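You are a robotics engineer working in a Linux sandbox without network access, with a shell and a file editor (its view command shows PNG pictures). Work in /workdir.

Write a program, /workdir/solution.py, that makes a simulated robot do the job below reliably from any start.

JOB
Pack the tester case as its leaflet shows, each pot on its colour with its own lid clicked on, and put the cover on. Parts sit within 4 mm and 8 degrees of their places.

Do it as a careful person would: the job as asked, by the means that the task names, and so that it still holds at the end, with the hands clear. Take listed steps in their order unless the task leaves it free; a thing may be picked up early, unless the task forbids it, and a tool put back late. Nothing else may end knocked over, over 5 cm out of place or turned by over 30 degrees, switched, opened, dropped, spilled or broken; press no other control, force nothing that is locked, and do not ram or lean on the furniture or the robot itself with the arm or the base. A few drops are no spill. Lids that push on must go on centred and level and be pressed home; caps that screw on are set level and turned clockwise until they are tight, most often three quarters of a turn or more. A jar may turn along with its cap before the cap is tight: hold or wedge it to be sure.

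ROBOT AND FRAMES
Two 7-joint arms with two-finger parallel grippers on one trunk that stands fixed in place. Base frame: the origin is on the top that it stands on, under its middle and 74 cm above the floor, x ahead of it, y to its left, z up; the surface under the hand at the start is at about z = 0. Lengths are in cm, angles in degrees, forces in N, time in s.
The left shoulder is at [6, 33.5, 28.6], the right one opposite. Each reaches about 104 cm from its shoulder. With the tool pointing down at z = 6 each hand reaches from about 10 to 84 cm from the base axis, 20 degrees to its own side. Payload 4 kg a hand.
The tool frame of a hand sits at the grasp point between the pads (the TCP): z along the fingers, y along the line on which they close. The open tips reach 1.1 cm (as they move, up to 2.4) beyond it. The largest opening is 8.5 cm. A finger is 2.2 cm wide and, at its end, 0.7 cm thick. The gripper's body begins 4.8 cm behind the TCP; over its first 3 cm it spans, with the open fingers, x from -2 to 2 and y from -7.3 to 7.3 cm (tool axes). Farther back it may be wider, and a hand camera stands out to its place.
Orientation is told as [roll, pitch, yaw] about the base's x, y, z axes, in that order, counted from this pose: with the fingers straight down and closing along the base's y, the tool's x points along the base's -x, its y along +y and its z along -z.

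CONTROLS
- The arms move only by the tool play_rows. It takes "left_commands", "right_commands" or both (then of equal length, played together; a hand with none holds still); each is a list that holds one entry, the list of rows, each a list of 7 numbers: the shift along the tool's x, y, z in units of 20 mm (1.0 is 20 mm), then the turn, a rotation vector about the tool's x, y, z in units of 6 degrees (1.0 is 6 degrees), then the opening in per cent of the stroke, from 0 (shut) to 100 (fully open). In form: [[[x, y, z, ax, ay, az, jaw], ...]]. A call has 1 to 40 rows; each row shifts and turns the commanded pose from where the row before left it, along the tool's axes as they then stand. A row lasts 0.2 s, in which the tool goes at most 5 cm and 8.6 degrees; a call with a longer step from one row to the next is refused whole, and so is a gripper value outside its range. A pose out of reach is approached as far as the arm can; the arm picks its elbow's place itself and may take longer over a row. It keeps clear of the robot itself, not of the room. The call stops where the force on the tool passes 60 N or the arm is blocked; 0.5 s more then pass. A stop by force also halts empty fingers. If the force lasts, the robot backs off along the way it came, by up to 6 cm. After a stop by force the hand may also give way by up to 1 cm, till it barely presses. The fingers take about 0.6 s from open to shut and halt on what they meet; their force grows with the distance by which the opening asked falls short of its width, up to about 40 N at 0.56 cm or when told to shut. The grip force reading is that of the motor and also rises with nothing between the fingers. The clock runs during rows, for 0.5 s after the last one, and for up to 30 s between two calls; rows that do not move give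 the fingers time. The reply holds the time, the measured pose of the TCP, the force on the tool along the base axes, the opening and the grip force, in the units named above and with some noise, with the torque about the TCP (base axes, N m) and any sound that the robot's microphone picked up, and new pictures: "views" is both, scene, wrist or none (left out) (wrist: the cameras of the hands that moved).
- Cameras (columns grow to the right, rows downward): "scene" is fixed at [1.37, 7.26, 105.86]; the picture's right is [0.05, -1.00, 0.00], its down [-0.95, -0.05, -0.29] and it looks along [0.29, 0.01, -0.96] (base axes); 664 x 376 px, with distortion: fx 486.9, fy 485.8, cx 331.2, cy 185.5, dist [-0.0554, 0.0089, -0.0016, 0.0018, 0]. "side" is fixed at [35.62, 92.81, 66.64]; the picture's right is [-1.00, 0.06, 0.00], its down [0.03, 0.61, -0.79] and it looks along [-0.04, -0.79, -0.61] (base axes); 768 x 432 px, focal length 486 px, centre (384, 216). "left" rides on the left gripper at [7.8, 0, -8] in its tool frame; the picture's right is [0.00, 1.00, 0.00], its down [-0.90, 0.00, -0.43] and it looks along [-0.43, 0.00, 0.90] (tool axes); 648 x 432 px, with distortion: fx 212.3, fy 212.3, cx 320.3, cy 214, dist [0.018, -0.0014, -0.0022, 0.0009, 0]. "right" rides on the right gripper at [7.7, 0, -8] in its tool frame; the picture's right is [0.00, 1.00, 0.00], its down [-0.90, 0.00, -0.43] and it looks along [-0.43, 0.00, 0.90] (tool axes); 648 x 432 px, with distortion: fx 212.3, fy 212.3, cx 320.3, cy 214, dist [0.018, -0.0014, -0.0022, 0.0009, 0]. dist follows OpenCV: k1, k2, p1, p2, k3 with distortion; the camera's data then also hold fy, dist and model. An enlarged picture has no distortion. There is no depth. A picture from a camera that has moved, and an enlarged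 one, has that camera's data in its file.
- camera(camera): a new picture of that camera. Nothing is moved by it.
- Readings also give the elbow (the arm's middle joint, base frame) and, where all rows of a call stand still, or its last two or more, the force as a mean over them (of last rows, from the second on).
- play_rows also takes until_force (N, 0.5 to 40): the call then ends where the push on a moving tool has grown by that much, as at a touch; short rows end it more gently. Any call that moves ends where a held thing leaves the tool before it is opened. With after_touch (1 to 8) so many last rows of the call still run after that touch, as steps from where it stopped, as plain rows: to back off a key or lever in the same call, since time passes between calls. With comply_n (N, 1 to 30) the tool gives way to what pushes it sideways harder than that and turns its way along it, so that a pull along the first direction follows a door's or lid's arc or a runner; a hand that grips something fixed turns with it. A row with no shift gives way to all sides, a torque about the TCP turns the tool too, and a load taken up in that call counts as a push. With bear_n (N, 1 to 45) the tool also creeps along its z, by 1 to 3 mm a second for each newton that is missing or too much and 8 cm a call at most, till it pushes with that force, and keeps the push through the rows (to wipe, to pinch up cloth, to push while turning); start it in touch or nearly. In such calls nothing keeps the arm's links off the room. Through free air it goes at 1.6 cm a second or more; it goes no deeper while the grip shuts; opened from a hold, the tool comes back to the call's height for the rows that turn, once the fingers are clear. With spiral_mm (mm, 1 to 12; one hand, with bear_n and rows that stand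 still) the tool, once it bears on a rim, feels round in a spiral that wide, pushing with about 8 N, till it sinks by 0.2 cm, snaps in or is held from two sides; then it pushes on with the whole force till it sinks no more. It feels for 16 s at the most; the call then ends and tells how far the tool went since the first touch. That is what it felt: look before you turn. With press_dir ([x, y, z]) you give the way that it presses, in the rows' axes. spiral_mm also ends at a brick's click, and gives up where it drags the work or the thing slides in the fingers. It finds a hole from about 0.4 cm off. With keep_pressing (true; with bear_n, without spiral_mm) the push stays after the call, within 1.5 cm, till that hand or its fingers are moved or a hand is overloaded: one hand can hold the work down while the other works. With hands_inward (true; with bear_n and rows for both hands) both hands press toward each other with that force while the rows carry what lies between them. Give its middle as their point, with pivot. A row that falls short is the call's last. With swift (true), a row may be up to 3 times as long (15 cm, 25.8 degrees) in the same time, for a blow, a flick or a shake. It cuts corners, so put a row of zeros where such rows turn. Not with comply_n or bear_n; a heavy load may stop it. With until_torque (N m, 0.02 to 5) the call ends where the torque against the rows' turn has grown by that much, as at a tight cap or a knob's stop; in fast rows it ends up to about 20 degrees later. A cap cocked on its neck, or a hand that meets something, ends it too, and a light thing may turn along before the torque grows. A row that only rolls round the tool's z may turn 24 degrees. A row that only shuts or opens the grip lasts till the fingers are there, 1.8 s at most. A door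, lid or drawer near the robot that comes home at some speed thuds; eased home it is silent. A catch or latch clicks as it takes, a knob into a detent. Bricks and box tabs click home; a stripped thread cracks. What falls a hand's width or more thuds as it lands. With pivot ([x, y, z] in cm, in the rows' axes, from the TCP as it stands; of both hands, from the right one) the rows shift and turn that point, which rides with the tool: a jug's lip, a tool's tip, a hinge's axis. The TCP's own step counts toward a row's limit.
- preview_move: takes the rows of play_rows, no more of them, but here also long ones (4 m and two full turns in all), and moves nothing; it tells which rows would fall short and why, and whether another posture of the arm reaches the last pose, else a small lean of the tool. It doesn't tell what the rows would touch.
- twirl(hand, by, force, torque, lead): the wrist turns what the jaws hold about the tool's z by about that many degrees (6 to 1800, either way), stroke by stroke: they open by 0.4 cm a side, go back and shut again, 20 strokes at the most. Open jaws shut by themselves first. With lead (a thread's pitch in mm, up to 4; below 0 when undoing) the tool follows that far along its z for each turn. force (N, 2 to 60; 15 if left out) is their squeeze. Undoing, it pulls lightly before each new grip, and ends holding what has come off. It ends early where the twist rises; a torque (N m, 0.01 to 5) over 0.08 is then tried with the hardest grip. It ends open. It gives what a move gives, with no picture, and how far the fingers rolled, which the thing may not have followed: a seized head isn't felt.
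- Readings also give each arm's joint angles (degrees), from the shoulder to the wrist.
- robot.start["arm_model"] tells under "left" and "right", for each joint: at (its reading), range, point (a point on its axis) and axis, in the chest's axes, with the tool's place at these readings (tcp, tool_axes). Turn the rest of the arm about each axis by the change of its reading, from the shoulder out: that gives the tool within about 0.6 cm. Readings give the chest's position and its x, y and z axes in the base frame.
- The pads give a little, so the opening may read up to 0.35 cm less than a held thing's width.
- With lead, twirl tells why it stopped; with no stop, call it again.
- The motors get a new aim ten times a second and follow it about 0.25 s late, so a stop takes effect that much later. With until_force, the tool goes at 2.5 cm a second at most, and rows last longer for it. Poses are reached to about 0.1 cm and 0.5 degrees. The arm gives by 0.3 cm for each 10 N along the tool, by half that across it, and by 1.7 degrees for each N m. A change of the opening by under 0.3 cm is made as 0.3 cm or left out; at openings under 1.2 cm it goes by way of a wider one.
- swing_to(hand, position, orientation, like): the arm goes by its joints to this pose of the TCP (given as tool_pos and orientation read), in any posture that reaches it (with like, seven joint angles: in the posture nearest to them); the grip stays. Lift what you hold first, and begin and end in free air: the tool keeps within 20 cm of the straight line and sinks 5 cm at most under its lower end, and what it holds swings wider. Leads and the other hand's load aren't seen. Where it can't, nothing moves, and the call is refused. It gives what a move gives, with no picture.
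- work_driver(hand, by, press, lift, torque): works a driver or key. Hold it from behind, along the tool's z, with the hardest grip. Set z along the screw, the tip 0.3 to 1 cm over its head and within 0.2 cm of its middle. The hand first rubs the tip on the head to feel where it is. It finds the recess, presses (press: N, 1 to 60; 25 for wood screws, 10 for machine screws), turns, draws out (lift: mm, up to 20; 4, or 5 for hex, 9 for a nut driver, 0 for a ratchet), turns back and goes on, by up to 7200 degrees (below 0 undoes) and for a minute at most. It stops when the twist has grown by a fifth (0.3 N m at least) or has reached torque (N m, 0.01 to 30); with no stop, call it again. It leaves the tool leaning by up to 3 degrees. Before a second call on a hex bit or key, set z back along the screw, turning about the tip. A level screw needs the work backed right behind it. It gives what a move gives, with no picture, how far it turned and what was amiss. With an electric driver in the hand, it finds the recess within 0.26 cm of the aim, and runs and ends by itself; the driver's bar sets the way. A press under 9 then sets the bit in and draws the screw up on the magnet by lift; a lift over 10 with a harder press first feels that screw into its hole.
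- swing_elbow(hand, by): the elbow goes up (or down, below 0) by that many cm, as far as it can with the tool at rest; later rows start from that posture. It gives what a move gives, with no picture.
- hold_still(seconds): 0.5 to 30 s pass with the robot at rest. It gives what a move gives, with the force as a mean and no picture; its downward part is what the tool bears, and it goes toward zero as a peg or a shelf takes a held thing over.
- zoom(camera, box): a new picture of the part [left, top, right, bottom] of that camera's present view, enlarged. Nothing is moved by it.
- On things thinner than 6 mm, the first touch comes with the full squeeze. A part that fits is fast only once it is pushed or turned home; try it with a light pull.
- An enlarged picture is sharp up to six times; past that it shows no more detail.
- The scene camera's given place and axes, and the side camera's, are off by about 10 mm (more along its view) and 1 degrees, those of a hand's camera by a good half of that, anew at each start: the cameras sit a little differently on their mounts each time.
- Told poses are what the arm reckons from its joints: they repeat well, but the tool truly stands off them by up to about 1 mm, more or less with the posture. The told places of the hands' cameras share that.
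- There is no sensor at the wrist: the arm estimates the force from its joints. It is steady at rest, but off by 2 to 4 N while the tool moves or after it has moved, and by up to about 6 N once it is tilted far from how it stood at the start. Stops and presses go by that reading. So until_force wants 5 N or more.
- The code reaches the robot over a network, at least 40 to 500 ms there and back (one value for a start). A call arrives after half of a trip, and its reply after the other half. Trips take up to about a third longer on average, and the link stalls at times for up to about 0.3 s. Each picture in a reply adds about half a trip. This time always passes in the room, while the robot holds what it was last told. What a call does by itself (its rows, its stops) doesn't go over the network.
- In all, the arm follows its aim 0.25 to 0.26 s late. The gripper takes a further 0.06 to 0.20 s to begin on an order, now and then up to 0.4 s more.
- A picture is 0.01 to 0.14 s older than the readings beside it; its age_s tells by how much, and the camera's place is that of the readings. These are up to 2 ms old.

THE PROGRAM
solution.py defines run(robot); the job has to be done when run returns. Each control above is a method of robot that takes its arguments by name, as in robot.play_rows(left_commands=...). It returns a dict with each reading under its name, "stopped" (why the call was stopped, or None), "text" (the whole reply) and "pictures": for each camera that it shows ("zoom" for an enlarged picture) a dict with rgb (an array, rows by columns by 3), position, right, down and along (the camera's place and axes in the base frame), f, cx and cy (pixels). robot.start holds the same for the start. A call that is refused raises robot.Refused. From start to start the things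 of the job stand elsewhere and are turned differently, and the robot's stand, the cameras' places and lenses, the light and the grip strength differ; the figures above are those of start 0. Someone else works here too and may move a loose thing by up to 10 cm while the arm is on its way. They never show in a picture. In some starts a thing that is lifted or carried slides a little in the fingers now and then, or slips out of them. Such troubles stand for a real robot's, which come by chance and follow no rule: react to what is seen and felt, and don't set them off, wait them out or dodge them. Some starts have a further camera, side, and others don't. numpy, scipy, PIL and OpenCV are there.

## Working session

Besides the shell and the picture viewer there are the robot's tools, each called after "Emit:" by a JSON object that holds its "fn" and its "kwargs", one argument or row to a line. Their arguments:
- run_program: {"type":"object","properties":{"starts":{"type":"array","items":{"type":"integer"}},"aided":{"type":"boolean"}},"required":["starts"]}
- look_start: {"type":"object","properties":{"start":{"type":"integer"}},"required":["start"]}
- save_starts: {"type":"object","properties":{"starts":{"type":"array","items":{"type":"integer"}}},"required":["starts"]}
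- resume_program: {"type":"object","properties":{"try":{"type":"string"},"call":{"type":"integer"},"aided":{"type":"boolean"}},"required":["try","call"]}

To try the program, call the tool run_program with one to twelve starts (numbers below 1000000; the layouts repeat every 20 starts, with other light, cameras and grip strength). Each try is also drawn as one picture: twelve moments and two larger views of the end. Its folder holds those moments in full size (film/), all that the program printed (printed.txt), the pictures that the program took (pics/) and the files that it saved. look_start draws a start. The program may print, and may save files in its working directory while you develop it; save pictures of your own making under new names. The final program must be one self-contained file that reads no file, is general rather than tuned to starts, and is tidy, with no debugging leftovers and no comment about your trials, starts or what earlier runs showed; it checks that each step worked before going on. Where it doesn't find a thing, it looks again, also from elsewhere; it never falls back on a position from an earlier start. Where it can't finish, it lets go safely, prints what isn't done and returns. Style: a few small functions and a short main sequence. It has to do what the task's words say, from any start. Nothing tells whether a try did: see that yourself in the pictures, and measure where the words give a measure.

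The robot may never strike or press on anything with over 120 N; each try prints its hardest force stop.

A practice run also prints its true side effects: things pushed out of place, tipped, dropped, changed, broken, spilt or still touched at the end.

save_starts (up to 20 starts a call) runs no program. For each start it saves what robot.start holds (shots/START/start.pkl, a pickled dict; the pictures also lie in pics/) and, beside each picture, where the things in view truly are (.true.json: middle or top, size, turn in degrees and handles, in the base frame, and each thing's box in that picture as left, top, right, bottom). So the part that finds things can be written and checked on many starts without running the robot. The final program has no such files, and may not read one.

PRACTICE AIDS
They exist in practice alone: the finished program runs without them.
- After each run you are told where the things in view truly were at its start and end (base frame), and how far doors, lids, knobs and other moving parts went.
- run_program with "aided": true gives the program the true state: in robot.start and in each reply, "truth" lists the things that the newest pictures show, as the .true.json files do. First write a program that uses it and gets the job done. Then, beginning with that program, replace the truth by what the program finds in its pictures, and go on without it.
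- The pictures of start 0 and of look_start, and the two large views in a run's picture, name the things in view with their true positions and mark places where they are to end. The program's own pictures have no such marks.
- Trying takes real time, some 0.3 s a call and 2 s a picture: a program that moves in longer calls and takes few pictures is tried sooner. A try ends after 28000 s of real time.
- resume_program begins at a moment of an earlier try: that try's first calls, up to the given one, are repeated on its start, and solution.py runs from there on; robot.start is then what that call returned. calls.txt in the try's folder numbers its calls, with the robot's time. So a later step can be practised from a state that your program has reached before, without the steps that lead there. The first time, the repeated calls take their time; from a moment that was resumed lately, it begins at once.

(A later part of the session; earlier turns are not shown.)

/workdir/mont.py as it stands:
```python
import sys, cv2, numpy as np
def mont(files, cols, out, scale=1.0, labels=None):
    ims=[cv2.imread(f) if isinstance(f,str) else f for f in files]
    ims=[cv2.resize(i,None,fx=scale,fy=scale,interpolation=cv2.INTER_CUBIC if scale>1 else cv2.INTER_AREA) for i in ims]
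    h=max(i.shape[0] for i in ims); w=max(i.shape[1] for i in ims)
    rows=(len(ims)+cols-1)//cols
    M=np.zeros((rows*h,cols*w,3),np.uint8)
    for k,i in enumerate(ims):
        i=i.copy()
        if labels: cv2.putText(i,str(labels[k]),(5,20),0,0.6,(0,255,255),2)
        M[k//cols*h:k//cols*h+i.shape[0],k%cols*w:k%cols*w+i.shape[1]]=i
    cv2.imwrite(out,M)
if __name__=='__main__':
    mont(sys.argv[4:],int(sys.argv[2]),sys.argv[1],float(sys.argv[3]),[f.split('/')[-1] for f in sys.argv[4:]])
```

View /workdir/tmp/sc0.png

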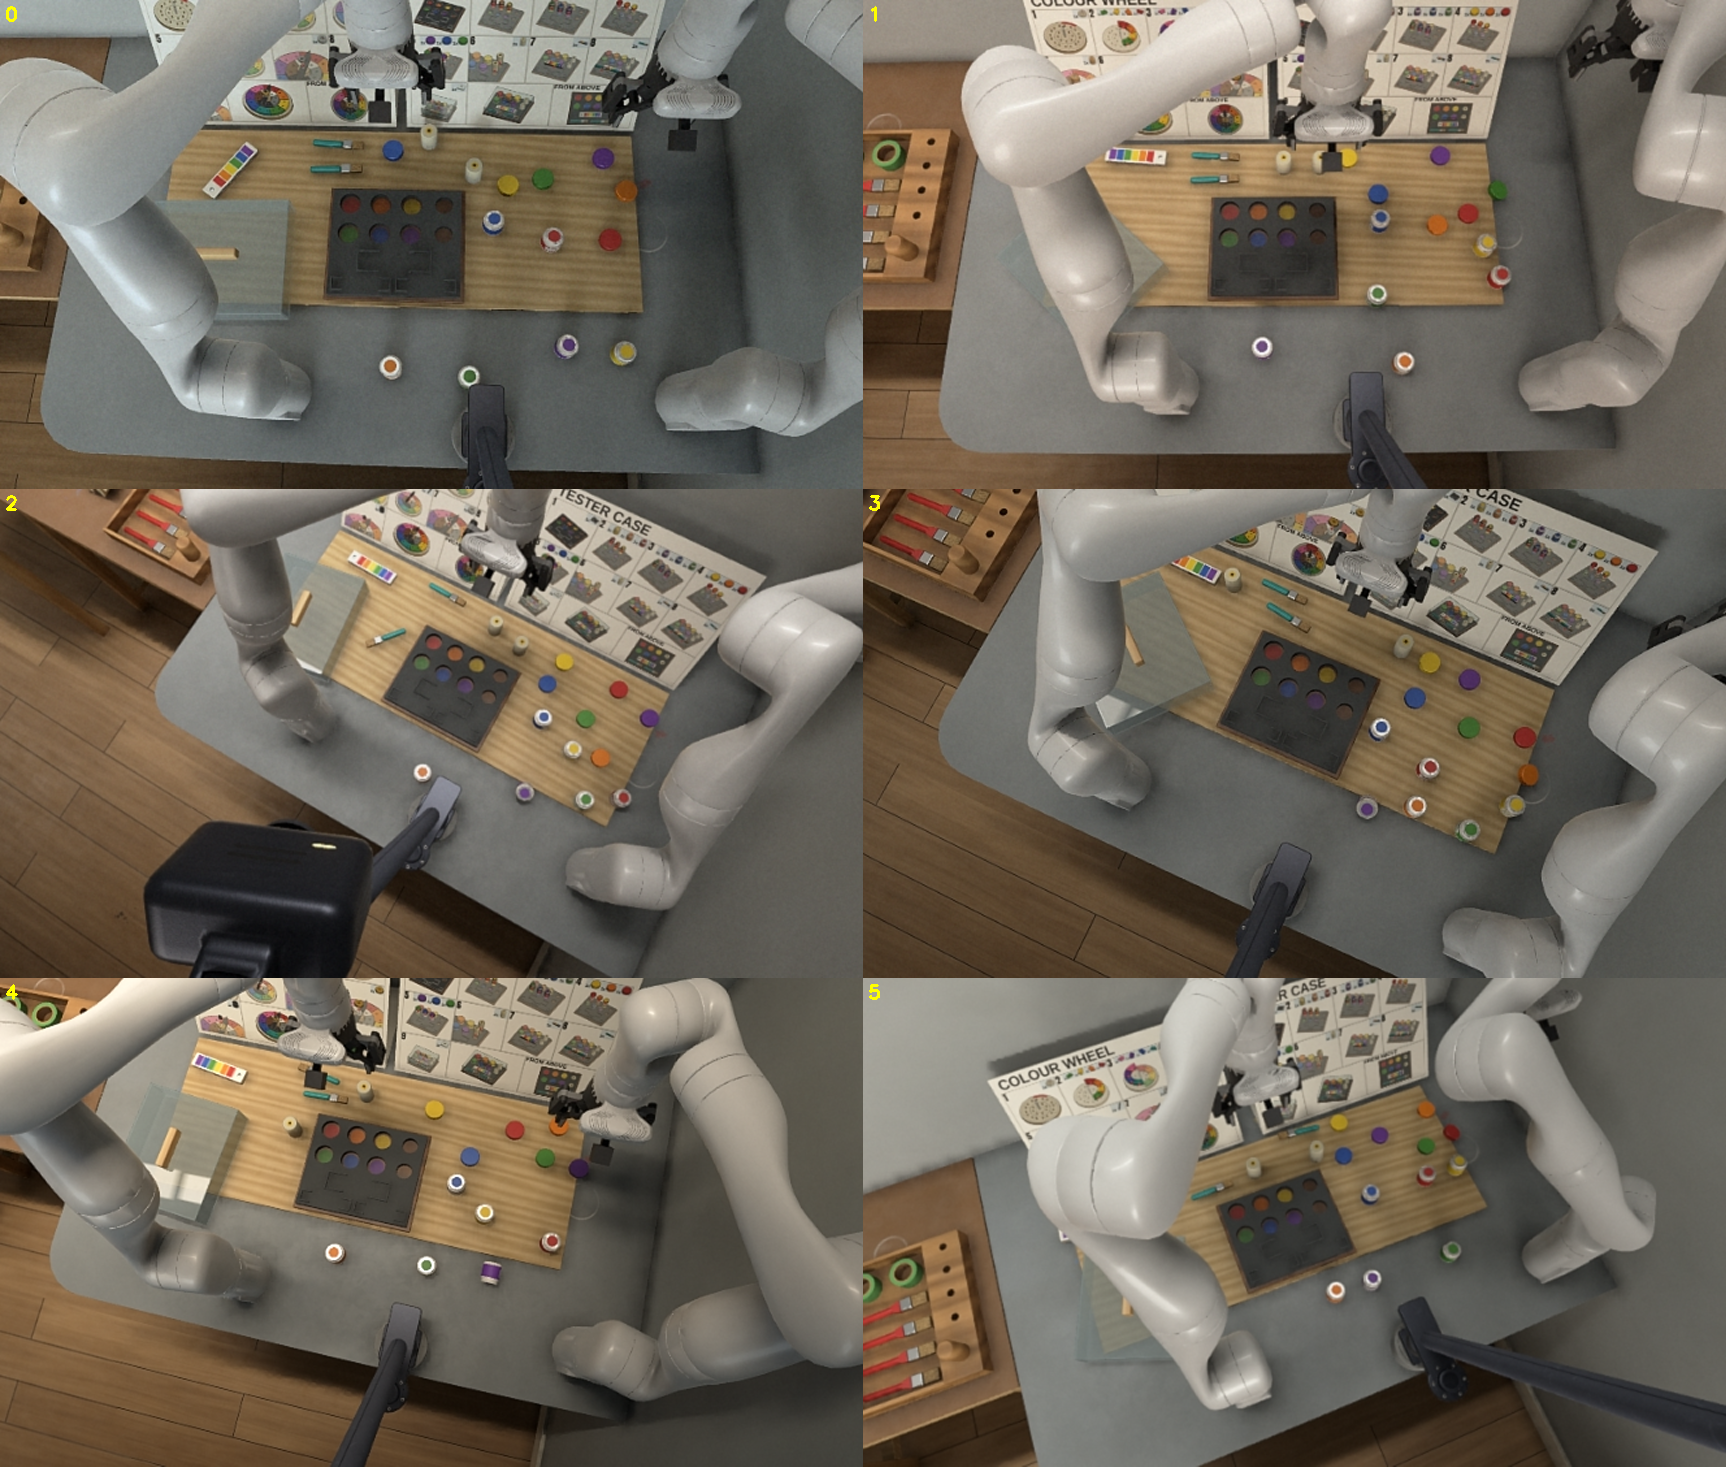

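View /workdir/tmp/sc6.png

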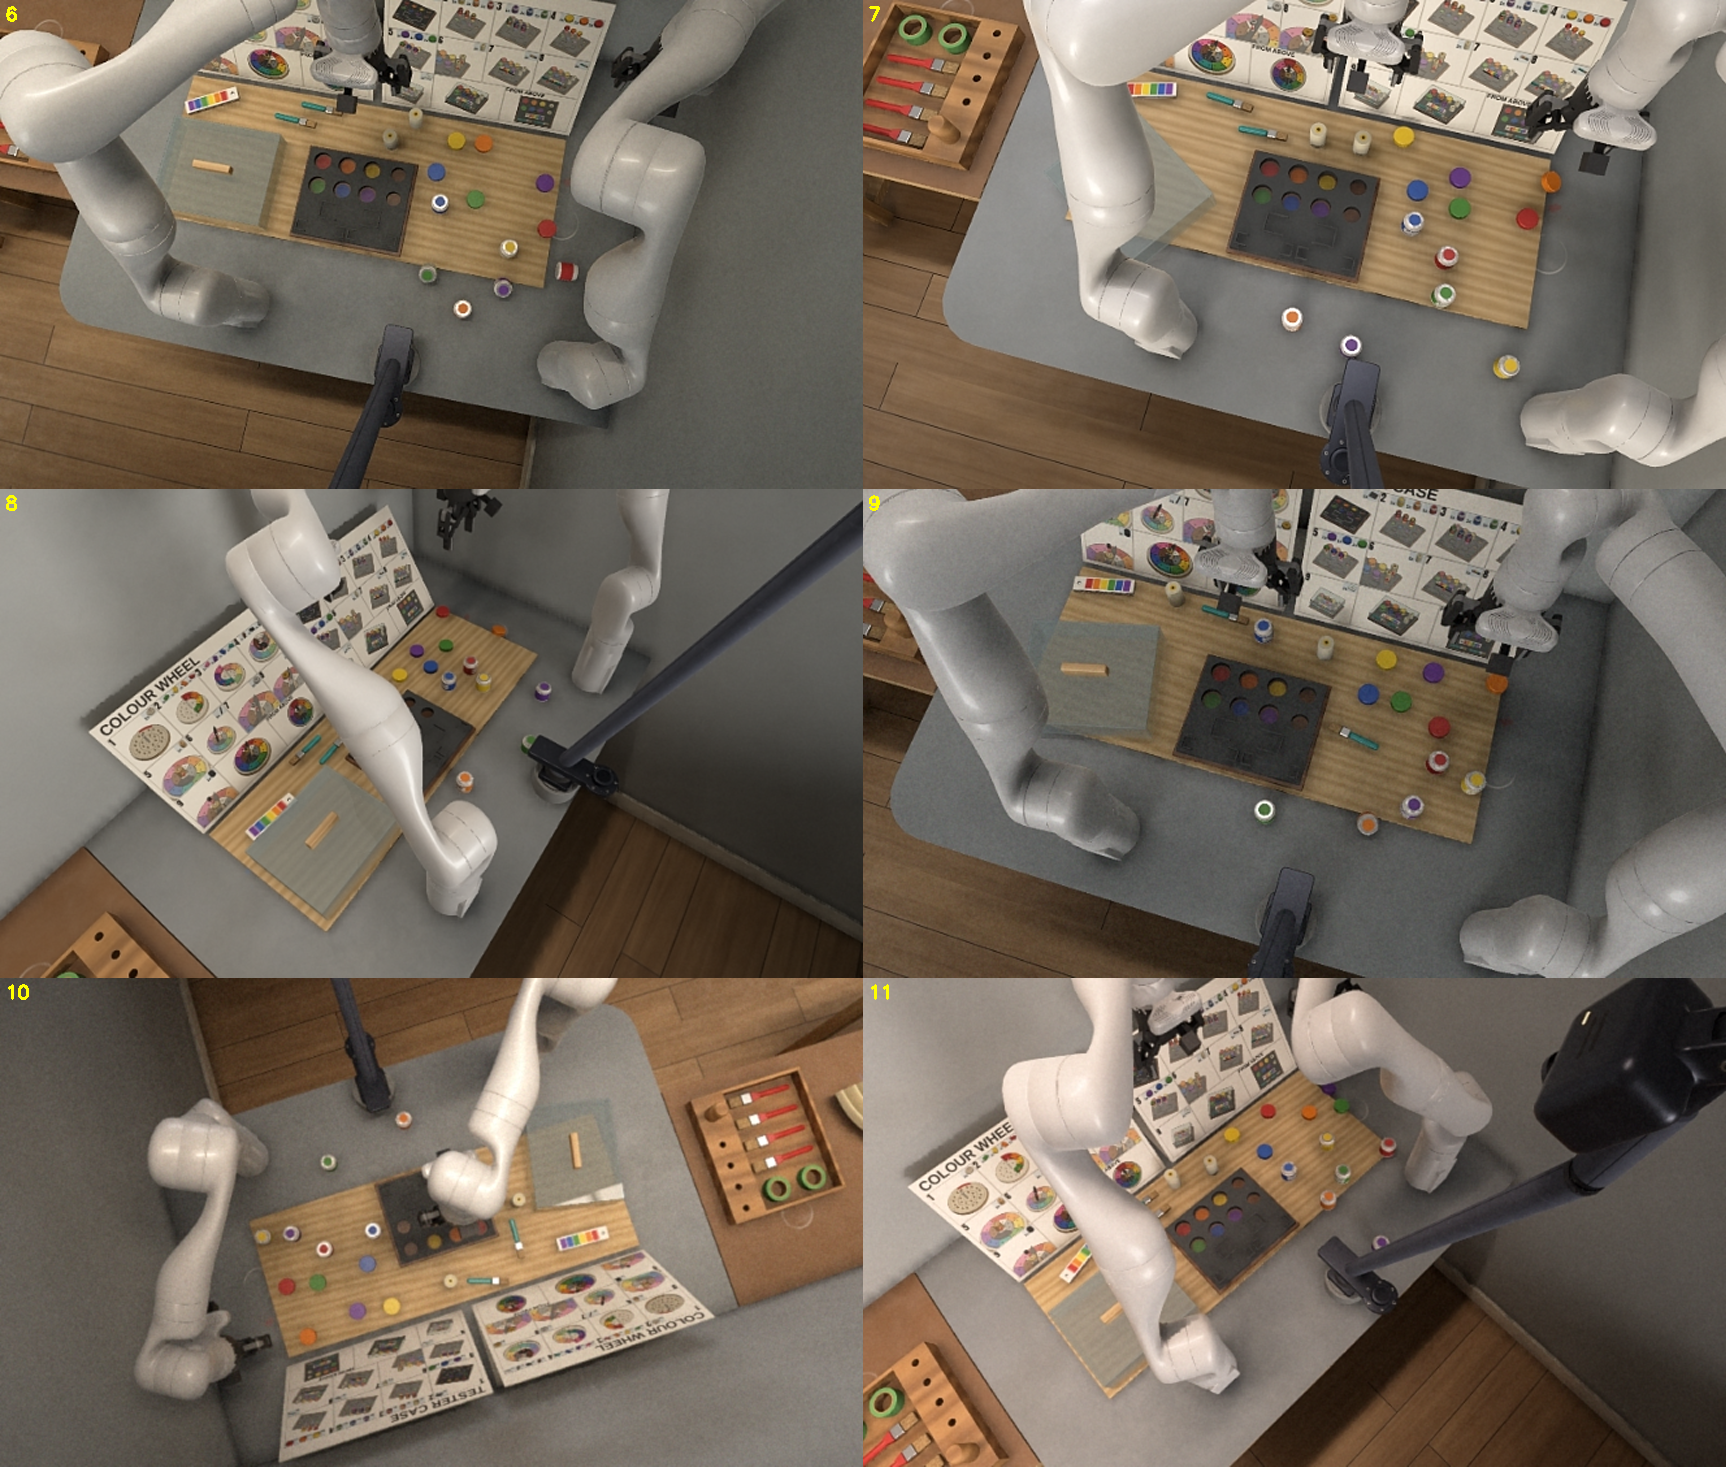

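View /workdir/tmp/sc12.png

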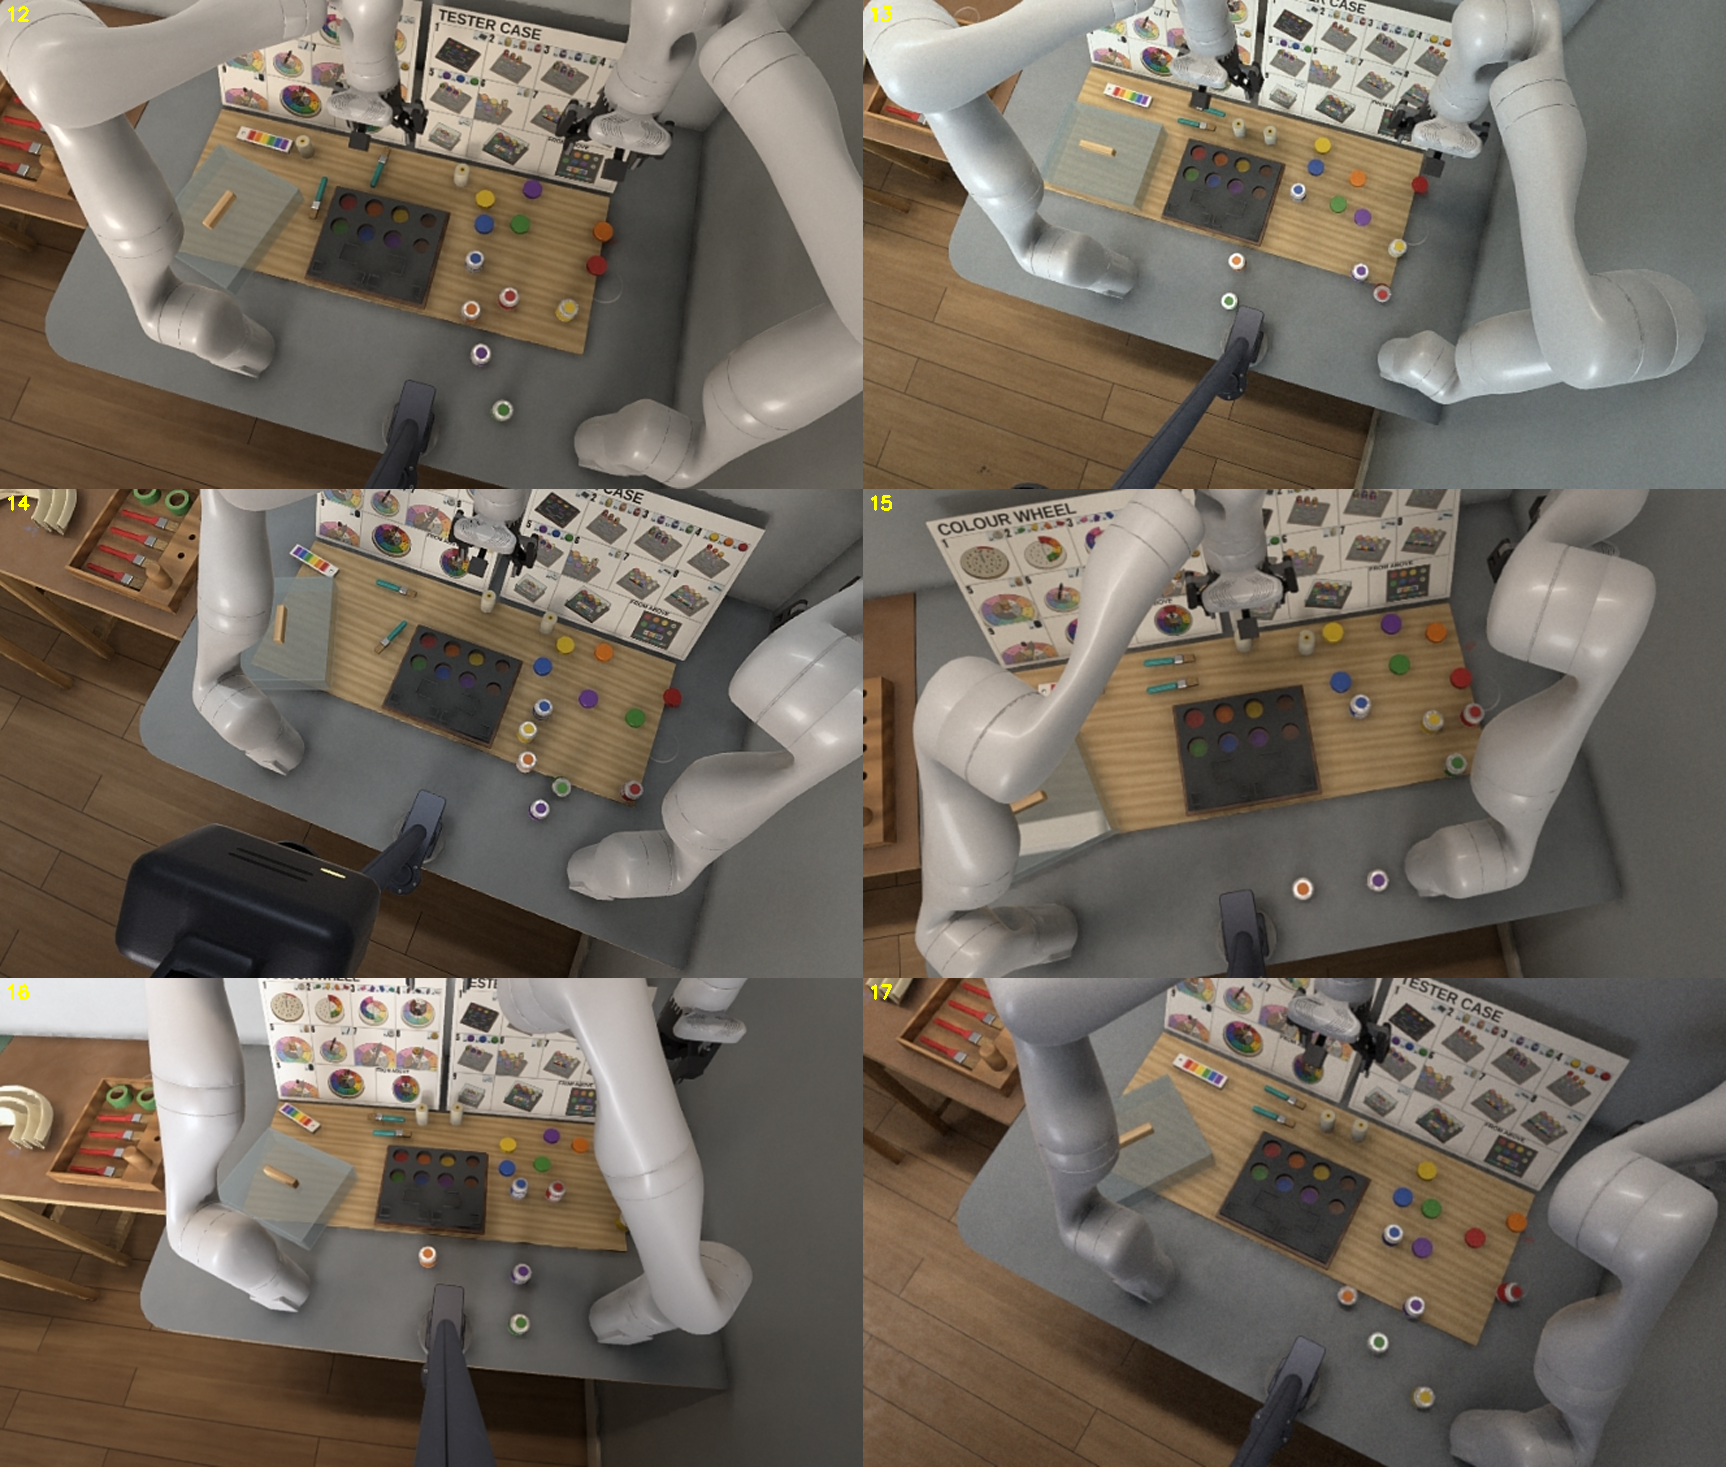

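```bash
cd /workdir && cat > truth.py <<'E'
import json,glob
def truth(i):
    out=[]
    for f in sorted(glob.glob(f'shots/{i}/pics/*.true.json')):
        for t in json.load(open(f))['things']:
            if not any(o['name']==t['name'] and o['centre']==t['centre'] for o in out): out.append(t)
    return out
E
python3 -c "
from truth import *
import pickle
names=set()
for i in range(20):
    T=truth(i)
    s=pickle.load(open(f'shots/{i}/start.pkl','rb'))
    print(i, s['left_tool_pos'],s['right_tool_pos'],s['chest position'],s['chest axes'][0], list(s['pictures']))
    print('   ','; '.join(f\"{t['name'].replace(' tester','T').replace(' lid','L').replace('mini ','')} {t['centre'][0]:.0f},{t['centre'][1]:.0f},{t['centre'][2]:.1f}\"+(f\" y{t['yaw']:.0f}\" if t['name'] in('mini brush','swatch book','case cover') or t['tilt'] else '')+(f\" TILT{t['tilt']}\" if t['tilt'] else '') for t in T))
    names|={t['name'] for t in T}
print(names)
"
```

```text
0 [43.65, 14.42, 32.04] [41.25, -20.31, 31.15] [0.02, 0.02, 28.58] [1.0, 0.0, 0.0] ['scene', 'right', 'left', 'side']
    redT 33,-12,2.9; orangeT 10,15,2.0; yellowT 14,-23,2.0; greenT 9,2,2.0; blueT 36,-2,2.9; purpleT 14,-14,2.0; roller 52,10,3.4; brush 46,27,1.5 y-88; roller 45,2,3.4; brush 51,27,1.5 y-93; swatch book 45,46,1.6 y-36; case cover 28,45,5.0 y92; redL 33,-22,1.5; orangeL 42,-25,1.5; yellowL 43,-4,1.5; greenL 44,-11,1.5
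1 [37.0, 7.06, 33.97] [47.62, -34.51, 35.19] [-0.01, -0.01, 28.59] [1.0, 0.0, 0.0] ['scene', 'right', 'left', 'side']
    redT 25,-26,2.9; orangeT 10,-8,2.0; yellowT 31,-24,2.9; greenT 22,-3,2.9; blueT 36,-5,2.9; purpleT 13,17,2.0; roller 48,13,3.4; brush 46,27,1.5 y-88; roller 48,6,3.4; brush 51,27,1.5 y-93; swatch book 51,42,1.6 y85; case cover 28,50,5.0 y47; redL 38,-22,1.5; orangeL 36,-16,1.5; yellowL 50,1,1.5; greenL 43,-28,1.2 y16 TILT18
2 [36.84, 7.46, 35.19] [54.68, -41.37, 26.23] [-0.0, 0.01, 28.6] [1.0, 0.0004, 0.0] ['scene', 'right', 'left', 'side']
    redT 22,-32,2.9; orangeT 7,6,2.0; yellowT 26,-19,2.9; greenT 18,-25,2.9; blueT 29,-10,2.9; purpleT 14,-14,2.4 y63 TILT18; roller 43,8,3.4; brush 30,29,1.5 y141; roller 42,1,3.4; brush 46,22,1.5 y-93; swatch book 43,40,1.6 y-93; case cover 25,46,4.9 y-173 TILT3; redL 44,-22,1.5; orangeL 28,-25,1.5; yellowL 44,-9,1.5; greenL 34,-18,1.5
3 [45.67, 5.19, 27.11] [52.59, -40.23, 28.31] [0.0, -0.01, 28.59] [1.0, 0.0004, 0.0] ['scene', 'right', 'left', 'side']
    redT 30,-16,2.9; orangeT 22,-16,2.9; yellowT 30,-32,2.9; greenT 22,-26,2.9; blueT 33,-5,2.9; purpleT 19,-8,2.4 y97 TILT20; roller 48,31,3.4; brush 46,19,1.5 y-100; roller 49,-3,3.4; brush 51,22,1.5 y-93; swatch book 48,40,1.6 y-93; case cover 28,41,5.0 y50; redL 42,-30,1.5; orangeL 36,-33,1.3 y106 TILT24; yellowL 49,-9,1.5; greenL 40,-20,1.5
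4 [42.35, 17.97, 28.17] [40.07, -22.49, 28.1] [-0.01, -0.0, 28.55] [1.0, 0.0004, 0.0] ['scene', 'right', 'left', 'side']
    redT 25,-24,2.9; orangeT 14,16,2.0; yellowT 28,-10,2.9; greenT 16,-1,2.0; blueT 33,-4,2.9; purpleT 17,-14,1.8 y-91 TILT90; roller 37,31,3.4; brush 46,27,1.5 y-88; roller 48,18,3.4; brush 50,29,1.5 y78; swatch book 47,51,1.6 y81; case cover 27,52,4.8 y-6 TILT3; redL 47,-13,1.5; orangeL 50,-22,1.5; yellowL 48,4,1.5; greenL 42,-20,1.5
5 [43.33, 15.38, 30.72] [43.72, -32.29, 27.07] [0.0, -0.0, 28.57] [1.0, 0.0004, 0.0] ['scene', 'right', 'left', 'side']
    redT 31,-17,2.9; orangeT 15,11,2.0; yellowT 31,-25,2.9; greenT 14,-14,2.0; blueT 32,-4,2.9; purpleT 15,3,2.0; roller 46,17,3.4; brush 46,27,1.5 y-88; roller 45,3,3.4; brush 52,4,1.5 y83; swatch book 47,54,1.6 y86; case cover 28,48,5.0 y-19; redL 40,-28,1.2 y163 TILT20; orangeL 47,-25,1.5; yellowL 51,-5,1.5; greenL 38,-21,1.5
6 [44.5, 11.61, 31.86] [54.16, -34.35, 28.41] [0.0, -0.0, 28.59] [1.0, 0.0004, 0.0] ['scene', 'right', 'left', 'side']
    redT 25,-31,1.8 y3 TILT90; orangeT 13,-11,2.0; yellowT 27,-18,2.9; greenT 19,-3,2.5 y96 TILT21; blueT 34,-3,2.9; purpleT 19,-19,2.4 y-172 TILT20; roller 46,10,3.4; brush 47,32,1.5 y-94; roller 51,6,3.4; brush 51,27,1.5 y-93; swatch book 48,51,1.6 y118; case cover 32,44,5.0 y-90; redL 33,-26,1.5; orangeL 49,-10,1.5; yellowL 49,-4,1.5; greenL 37,-10,1.5
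7 [44.78, 10.43, 30.91] [41.52, -19.72, 29.73] [-0.01, -0.01, 28.58] [1.0, 0.0, 0.0] ['scene', 'right', 'left', 'side']
    redT 29,-11,2.9; orangeT 13,13,2.0; yellowT 13,-24,2.0; greenT 23,-12,2.9; blueT 34,-4,2.9; purpleT 10,2,2.0; roller 47,16,3.4; brush 46,27,1.5 y-88; roller 47,8,3.4; brush 51,35,1.5 y-96; swatch book 49,51,1.6 y-76; case cover 28,47,5.0 y-124; redL 41,-24,1.5; orangeL 49,-28,1.4 y-165 TILT26; yellowL 51,1,1.5; greenL 40,-12,1.5
8 [57.54, 8.17, 27.51] [45.88, -29.16, 28.4] [-0.02, 0.01, 28.58] [1.0, 0.0004, 0.0] ['scene', 'right', 'left', 'side']
    redT 33,-17,2.9; orangeT 16,12,2.0; yellowT 27,-14,2.9; greenT 9,-5,2.0; blueT 34,-9,2.9; purpleT 14,-20,2.0; roller 50,9,3.4; brush 46,22,1.5 y-88; roller 50,16,3.4; brush 51,26,1.5 y88; swatch book 45,42,1.6 y84; case cover 32,39,5.0 y-90; redL 51,-31,1.5; orangeL 34,-34,1.1 y52 TILT16; yellowL 46,-5,1.5; greenL 42,-20,1.5
9 [42.63, 17.18, 28.18] [42.7, -17.12, 30.21] [-0.01, 0.01, 28.58] [1.0, 0.0, 0.0] ['scene', 'right', 'left', 'side']
    redT 33,-18,2.9; orangeT 19,-9,2.4 y-68 TILT19; yellowT 31,-25,2.9; greenT 16,8,2.0; blueT 49,18,2.9; purpleT 24,-16,2.9; roller 51,37,3.4; brush 34,-3,1.5 y79; roller 48,6,3.4; brush 51,27,1.5 y-93; swatch book 50,51,1.6 y-79; case cover 31,46,5.0 y103; redL 40,-17,1.5; orangeL 51,-26,1.5; yellowL 50,-5,1.5; greenL 42,-10,1.5
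10 [36.85, 7.67, 33.42] [48.49, -39.71, 25.14] [0.01, -0.0, 28.56] [1.0, 0.0004, 0.0] ['scene', 'right', 'left', 'side']
    redT 33,-22,2.9; orangeT 9,4,2.0; yellowT 26,-34,2.9; greenT 14,-15,2.0; blueT 32,-10,2.9; purpleT 27,-28,2.9; roller 48,3,3.4; brush 44,21,1.5 y-3; roller 36,24,3.4; brush 51,12,1.5 y72; swatch book 48,35,1.6 y-93; case cover 29,39,5.0 y-12; redL 38,-33,1.5; orangeL 50,-31,1.5; yellowL 50,-11,1.5; greenL 39,-26,1.5
11 [45.95, 2.45, 36.19] [37.59, -26.4, 32.57] [0.01, 0.0, 28.59] [1.0, 0.0, 0.0] ['scene', 'right', 'left', 'side']
    redT 16,-30,2.9; orangeT 16,-10,2.9; yellowT 27,-21,2.9; greenT 18,-17,2.9; blueT 28,-9,2.9; purpleT 0,-11,2.0; roller 45,12,3.4; brush 41,22,1.5 y-88; roller 41,4,3.4; brush 46,22,1.5 y-93; swatch book 44,39,1.6 y-75; case cover 27,39,5.0 y-90; redL 44,-17,1.5; orangeL 37,-24,1.5; yellowL 45,-6,1.5; greenL 33,-32,1.5
12 [43.13, 15.84, 26.09] [42.39, -17.81, 35.13] [0.0, -0.0, 28.59] [1.0, 0.0004, 0.0] ['scene', 'right', 'left', 'side']
    redT 27,-12,2.9; orangeT 23,-5,2.9; yellowT 28,-22,2.9; greenT 7,-15,2.0; blueT 33,-4,2.9; purpleT 16,-9,2.0; roller 50,3,3.4; brush 38,30,1.5 y-178; roller 48,36,3.4; brush 48,20,1.5 y-3; swatch book 48,45,1.6 y-93; case cover 29,46,5.0 y-16; redL 38,-27,1.5; orangeL 46,-27,1.5; yellowL 46,-3,1.5; greenL 43,-11,1.5
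13 [43.59, 14.57, 29.02] [40.17, -22.32, 35.32] [-0.01, -0.01, 28.58] [1.0, 0.0, 0.0] ['scene', 'right', 'left', 'side']
    redT 19,-26,2.4 y-36 TILT18; orangeT 17,7,2.0; yellowT 30,-26,2.9; greenT 8,6,2.0; blueT 36,-2,2.9; purpleT 22,-20,2.9; roller 47,16,3.4; brush 46,27,1.5 y-88; roller 47,8,3.4; brush 50,26,1.5 y87; swatch book 48,45,1.6 y-93; case cover 32,44,5.0 y-90; redL 46,-28,1.2 y-74 TILT22; orangeL 43,-14,1.5; yellowL 49,-4,1.5; greenL 36,-11,1.5
14 [45.74, 4.61, 26.87] [43.25, -45.45, 35.09] [-0.01, -0.01, 28.59] [1.0, 0.0, 0.0] ['scene', 'right', 'left', 'side']
    redT 23,-35,2.9; orangeT 21,-14,2.9; yellowT 27,-12,2.9; greenT 19,-22,2.4 y-14 TILT20; blueT 33,-14,2.9; purpleT 13,-20,2.0; roller 51,-9,3.4; brush 37,22,1.5 y160; roller 52,5,3.4; brush 48,25,1.5 y-90; swatch book 48,45,1.6 y78; case cover 29,42,4.9 y-160 TILT3; redL 46,-38,1.2 y-64 TILT19; orangeL 50,-22,1.5; yellowL 49,-14,1.5; greenL 38,-32,1.5
15 [45.1, -8.78, 30.91] [45.88, -51.65, 25.42] [-0.0, -0.0, 28.59] [1.0, 0.0004, 0.0] ['scene', 'right', 'left', 'side']
    redT 31,-46,2.9; orangeT 6,-10,2.0; yellowT 31,-38,2.9; greenT 22,-40,2.9; blueT 36,-26,2.9; purpleT 5,-23,2.0; roller 52,-7,3.4; brush 46,7,1.5 y-88; roller 49,-19,3.4; brush 51,7,1.5 y-93; swatch book 48,25,1.6 y-93; case cover 27,33,4.8 y106 TILT3; redL 38,-46,1.5; orangeL 48,-43,1.5; yellowL 51,-24,1.5; greenL 43,-35,1.5
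16 [53.92, 6.59, 34.82] [43.98, -31.88, 26.89] [0.01, -0.0, 28.59] [1.0, 0.0004, 0.0] ['scene', 'right', 'left', 'side']
    redT 33,-22,2.9; orangeT 15,5,2.0; yellowT 27,-37,2.9; greenT 3,-14,2.0; blueT 33,-14,2.9; purpleT 13,-14,2.0; roller 51,2,3.4; brush 46,17,1.5 y-88; roller 51,10,3.4; brush 50,19,1.5 y89; swatch book 48,40,1.6 y60; case cover 28,37,5.0 y68; redL 41,-36,1.5; orangeL 47,-28,1.5; yellowL 45,-11,1.5; greenL 40,-19,1.5
17 [43.56, 14.79, 35.63] [49.24, -33.93, 29.76] [0.0, -0.0, 28.58] [1.0, 0.0004, 0.0] ['scene', 'right', 'left', 'side']
    redT 32,-29,2.4 y8 TILT19; orangeT 19,-2,2.4 y-118 TILT16; yellowT 8,-22,2.0; greenT 13,-10,2.0; blueT 33,-5,2.9; purpleT 22,-14,2.9; roller 49,16,3.4; brush 46,27,1.5 y-88; roller 50,10,3.4; brush 51,27,1.5 y-93; swatch book 48,45,1.6 y-93; case cover 27,47,5.0 y145; redL 40,-19,1.5; orangeL 46,-26,1.5; yellowL 48,-6,1.5; greenL 42,-10,1.5
18 [53.51, -9.49, 26.53] [41.14, -50.37, 29.87] [-0.01, -0.01, 28.59] [1.0, 0.0, 0.0] ['scene', 'right', 'left', 'side']
    redT 19,-42,2.9; orangeT -3,-22,2.0; yellowT 27,-28,2.9; greenT -1,-11,2.0; blueT 29,-20,2.9; purpleT 8,-10,2.0; roller 45,1,3.4; brush 41,16,1.5 y94; roller 35,17,3.4; brush 46,16,1.5 y96; swatch book 43,38,1.6 y-78; case cover 27,36,5.0 y-92; redL 37,-31,1.5; orangeL 44,-35,1.5; yellowL 43,-15,1.5; greenL 38,-42,1.5
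19 [44.66, 10.93, 28.24] [54.11, -31.73, 26.84] [-0.01, -0.01, 28.6] [1.0, 0.0004, 0.0] ['scene', 'right', 'left', 'side']
    redT 7,-22,2.0; orangeT 26,-10,2.9; yellowT 29,-32,1.8 y-7 TILT90; greenT 14,-7,2.0; blueT 36,-3,2.9; purpleT 19,-18,2.4 y-158 TILT19; roller 50,12,3.4; brush 46,27,1.5 y-88; roller 49,19,3.4; brush 51,27,1.5 y-93; swatch book 48,45,1.6 y-93; case cover 32,49,5.0 y171; redL 44,-28,1.2 y150 TILT21; orangeL 40,-22,1.5; yellowL 47,5,1.5; greenL 51,-26,1.5
{'green lid', 'swatch book', 'orange tester', 'green tester', 'yellow tester', 'purple tester', 'mini roller', 'mini brush', 'blue tester', 'case cover', 'yellow lid', 'red lid', 'orange lid', 'red tester'}
```

```bash
cd /workdir && cat > base.py <<'E'
import numpy as np, cv2, pickle
from scipy.spatial.transform import Rotation as Rot
DOWN=np.diag([-1.,1,-1])
def rot(o): return Rot.from_euler('xyz',o,degrees=True).as_matrix()@DOWN
class Arm:
    def __init__(s,robot,h):
        s.robot,s.h=robot,h; s.r=robot.start; s.sync(); s.jaw=100
    def sync(s):
        s.p=np.array(s.r[s.h+'_tool_pos'],float); s.R=rot(s.r[s.h+'_orientation'])
    def rows(s,p,R,jaw,step=4.5,astep=8):
        p=np.array(p,float)
        rv=Rot.from_matrix(s.R.T@R).as_rotvec()
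        n=int(max(1,np.ceil(np.linalg.norm(p-s.p)/step),np.ceil(np.degrees(np.linalg.norm(rv))/astep)))
        out=[];d=(p-s.p)/n
        for i in range(n):
            out.append([*map(float,s.R.T@d/2),*map(float,np.degrees(rv)/n/6),float(jaw)])
            s.R=s.R@Rot.from_rotvec(rv/n).as_matrix()
        s.p=p
        return out
    def go(s,p=None,o=None,jaw=None,step=4.5,still=0,**k):
        if jaw is not None: s.jaw=jaw
        R=s.R if o is None else (rot(o) if len(np.shape(o))==1 else o)
        rows=s.rows(s.p if p is None else p,R,s.jaw,step)+[[0,0,0,0,0,0,s.jaw]]*still
        while rows:
            s.r=s.robot.play_rows(**{s.h+'_commands':[rows[:40]]},**k); rows=rows[40:]
        if s.r['stopped']: s.sync()
        return s.r
    def show(s,t=''):
        r=s.r;h=s.h
        print(t,r['time_s'],r[h+'_tool_pos'],r[h+'_orientation'],'F',r[h+'_wrist_force'],'T',r[h+'_wrist_torque'],'gap',r[h+'_finger_gap'],r[h+'_grip_force'],r['stopped'],{k:v for k,v in r.items() if 'sound' in k})
def save(name,pic):
    cv2.imwrite(name+'.png',pic['rgb'][...,::-1]); pickle.dump(pic,open(name+'.pkl','wb'))
E
cat base.py > solution.py; cat >> solution.py <<'E'
def run(robot):
    L=Arm(robot,'left');R=Arm(robot,'right')
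    r=L.go([35,35,32],[0,0,0]); print(r['text'])
    r=R.go([45,-8,28],[0,0,180] if 0 else [0,-20,0],views='wrist'); print(r['text'])
    save('a',r['pictures']['right'])
    for i,b in enumerate([[160,60,480,270]]):
        z=robot.zoom(camera='right',box=b); print(z['text']); save(f'az{i}',z['pictures']['zoom']); print({k:v for k,v in z['pictures']['zoom'].items() if k!='rgb'},z['pictures']['zoom']['rgb'].shape)
    R.go([35,-30,32],[0,0,0])
    for i,b in enumerate([[300,0,410,60],[400,0,520,60],[300,45,410,105],[400,45,520,105],[240,135,370,240]]):
        z=robot.zoom(camera='scene',box=b); save(f'sz{i}',z['pictures']['zoom'])
    r=L.go([33,14,18],[0,20,0],views='wrist');save('c',r['pictures']['left']); print(r['text'])
    z=robot.zoom(camera='left',box=[160,20,480,260]); save('cz',z['pictures']['zoom'])
E
```

```text
(no output)
```

Emit:
{"fn": "run_program", "kwargs": {
  "starts": [0],
  "aided": true
}}

```text
start 0: the program ran to its end; ended at 18 s after 11 calls; force stops 0; side effects: none; picture: runs/002_start0/film.png
truly, at the start (base frame, cm): red tester middle [32.7, -11.7, 2.9], turned -72.0 degrees; orange tester middle [10.4, 15.1, 2.0], turned -40.0 degrees; yellow tester middle [13.6, -23.1, 2.0], turned -15.0 degrees; green tester middle [9.1, 2.3, 2.0], turned 30.0 degrees; blue tester middle [35.6, -1.6, 2.9], turned 72.0 degrees; purple tester middle [14.5, -13.7, 2.0], turned -28.0 degrees; mini roller middle [51.5, 10.0, 3.4], turned 137.0 degrees; mini brush middle [45.7, 26.8, 1.5], turned -88.0 degrees; mini roller middle [45.0, 1.9, 3.4], turned -4.0 degrees; mini brush middle [50.7, 26.8, 1.5], turned -93.0 degrees; swatch book middle [45.0, 46.1, 1.6], turned -36.0 degrees; case cover middle [27.5, 45.0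, 5.0], turned 92.0 degrees; red lid middle [33.3, -22.0, 1.5], turned -25.0 degrees; orange lid middle [42.5, -25.4, 1.5], turned -161.0 degrees; yellow lid middle [43.1, -4.3, 1.5], turned -92.0 degrees; green lid middle [44.5, -10.6, 1.5], turned 51.0 degrees
truly, at the end (base frame, cm): red tester middle [32.7, -11.7, 2.9], turned -72.0 degrees; orange tester middle [10.4, 15.1, 2.0], turned -40.0 degrees; yellow tester middle [13.6, -23.1, 2.0], turned -15.0 degrees; green tester middle [9.1, 2.3, 2.0], turned 30.0 degrees; blue tester middle [35.6, -1.6, 2.9], turned 72.0 degrees; purple tester middle [14.5, -13.7, 2.0], turned -28.0 degrees; mini roller middle [51.5, 10.0, 3.4], turned 137.0 degrees; mini brush middle [45.7, 26.8, 1.5], turned -88.0 degrees; mini roller middle [45.0, 1.9, 3.4], turned -4.0 degrees; mini brush middle [50.7, 26.8, 1.5], turned -93.0 degrees; swatch book middle [45.0, 46.1, 1.6], turned -36.0 degrees; case cover middle [27.5, 45.0, 5.0], turned 92.0 degrees; red lid middle [33.3, -22.0, 1.5], turned -25.0 degrees; orange lid middle [42.5, -25.4, 1.5], turned -161.0 degrees; yellow lid middle [43.1, -4.3, 1.5], turned -92.0 degrees; green lid middle [44.5, -10.6, 1.5], turned 51.0 degrees
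left_wrist_force: [-0.6, -1.2, -0.3]
left_wrist_torque: [0.15, -0.09, -0.06]
left_finger_gap: 8.51
left_grip_force: 0.1
left_joint angles: [-91.6, 8.4, -94.7, 104.6, 8.6, 76.2, 174.8]
left_elbow: [4.61, 38.5, 70.28]
right_tool_pos: [41.25, -20.31, 31.14]
right_orientation: [0.0, 0.0, 0.0]
right_wrist_force: [0.0, -0.1, 0.1]
right_wrist_torque: [0.03, 0.02, 0.0]
right_finger_gap: 8.51
right_grip_force: 0.0
right_joint angles: [-17.4, 14.5, -46.9, 93.9, 10.8, 76.2, 148.9]
right_elbow: [15.4, -36.69, 69.4]
left joints allow a turn about the tool's z of: [70.0, -360.0]
chest position: [0.02, 0.02, 28.58]
chest axes: [[1.0, 0.0, 0.0], [0.0, 1.0, 0.0], [0.0, 0.0, 1.0]]
time_s: 6.3
left_tool_pos: [35.02, 35.04, 31.98]
left_orientation: [0.0, 0.0, 0.0]
left_wrist_force: [-0.3, -1.1, -0.3]
left_wrist_torque: [0.14, -0.06, -0.06]
left_finger_gap: 8.51
left_grip_force: 0.0
left_joint angles: [-91.5, 8.4, -94.6, 104.6, 8.6, 76.3, 174.8]
left_elbow: [4.61, 38.5, 70.28]
right_tool_pos: [44.95, -8.02, 28.04]
right_orientation: [0.1, -20.1, -0.1]
right_wrist_force: [1.0, 0.2, -0.6]
right_wrist_torque: [-0.07, 0.05, 0.14]
right_finger_gap: 8.51
right_grip_force: 0.0
right_joint angles: [7.0, 17.2, -44.1, 100.2, 32.3, 57.3, 116.2]
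right_elbow: [18.01, -32.21, 68.89]
right joints allow a turn about the tool's z of: [310.0, -90.0]
chest position: [0.02, 0.02, 28.58]
chest axes: [[1.0, 0.0001, 0.0], [-0.0001, 1.0, 0.0], [0.0, 0.0, 1.0]]
2.04 times; it has an f, cx and cy of its own
{'position': array([34.99, -8.06, 32.91]), 'right': array([0.0015, 1.    , 0.0041]), 'down': array([ 0.6989, -0.004 ,  0.7152]), 'along': array([ 0.7152,  0.0018, -0.6989]), 'f': 434.1, 'cx': 325.2, 'cy': 316.0, 'age_s': 0.095} (436, 648, 3)
time_s: 17.1
left_tool_pos: [33.0, 13.96, 17.94]
left_orientation: [0.0, 19.9, -0.1]
left_wrist_force: [-1.6, 2.1, 0.8]
left_wrist_torque: [-0.24, -0.28, 0.16]
left_finger_gap: 8.51
left_grip_force: 0.1
left_joint angles: [-11.2, 38.7, -59.8, 102.8, 19.5, 71.8, 124.9]
left_elbow: [31.2, 38.9, 61.8]
right_tool_pos: [34.94, -30.04, 32.03]
right_orientation: [-0.1, -0.2, 0.2]
right_wrist_force: [-1.0, -1.4, -2.5]
right_wrist_torque: [0.18, -0.08, -0.01]
right_finger_gap: 8.51
right_grip_force: 0.0
right_joint angles: [-30.7, -1.4, -35.0, 105.2, -0.7, 75.7, 176.1]
right_elbow: [4.5, -32.91, 70.59]
left joints allow a turn about the tool's z of: [100.0, -360.0]
chest position: [0.02, 0.02, 28.58]
chest axes: [[1.0, -0.0001, 0.0], [0.0001, 1.0, 0.0], [0.0, 0.0, 1.0]]
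```

```bash
cd /workdir && ls -R runs/002_start0 | head -60; cat runs/002_start0/calls.txt | cut -c1-200; cd runs/002_start0; python3 -c "
import sys; sys.path.insert(0,'/workdir')
from mont import *
import glob
d=glob.glob('**/a.png',recursive=True)[0][:-5]
mont([cv2.imread(d+'a.png')[::-1,::-1],cv2.imread(d+'az0.png')[::-1,::-1],d+'c.png',d+'cz.png'],2,'/workdir/tmp/m.png',1.3)
mont([d+f'sz{i}.png' for i in range(5)],2,'/workdir/tmp/m2.png',1.2)
"
```

```text
runs/002_start0:
a.pkl
a.png
az0.pkl
az0.png
c.pkl
c.png
calls.txt
cz.pkl
cz.png
film
film.png
pics
printed.txt
solution.py
sz0.pkl
sz0.png
sz1.pkl
sz1.png
sz2.pkl
sz2.png
sz3.pkl
sz3.png
sz4.pkl
sz4.png

runs/002_start0/film:
00_0s.png
01_0s.png
02_6s.png
03_6s.png
04_6s.png
05_12s.png
06_12s.png
07_17s.png
08_17s.png
09_17s.png
10_18s.png
11_18s.png

runs/002_start0/pics:
000_left.json
000_left.png
000_right.json
000_right.png
000_scene.json
000_scene.png
000_side.json
000_side.png
002_right.json
002_right.png
004_zoom.json
004_zoom.png
006_zoom.json
006_zoom.png
007_zoom.json
007_zoom.png
009_zoom.json
009_zoom.png
010_zoom.json
1 4.5 s play_rows
2 6.3 s play_rows
3 7.2 s zoom
4 10.3 s play_rows
5 10.8 s zoom
6 11.6 s zoom
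7 12.4 s zoom
8 13.3 s zoom
9 14.0 s zoom
10 17.1 s play_rows
11 17.9 s zoom
```

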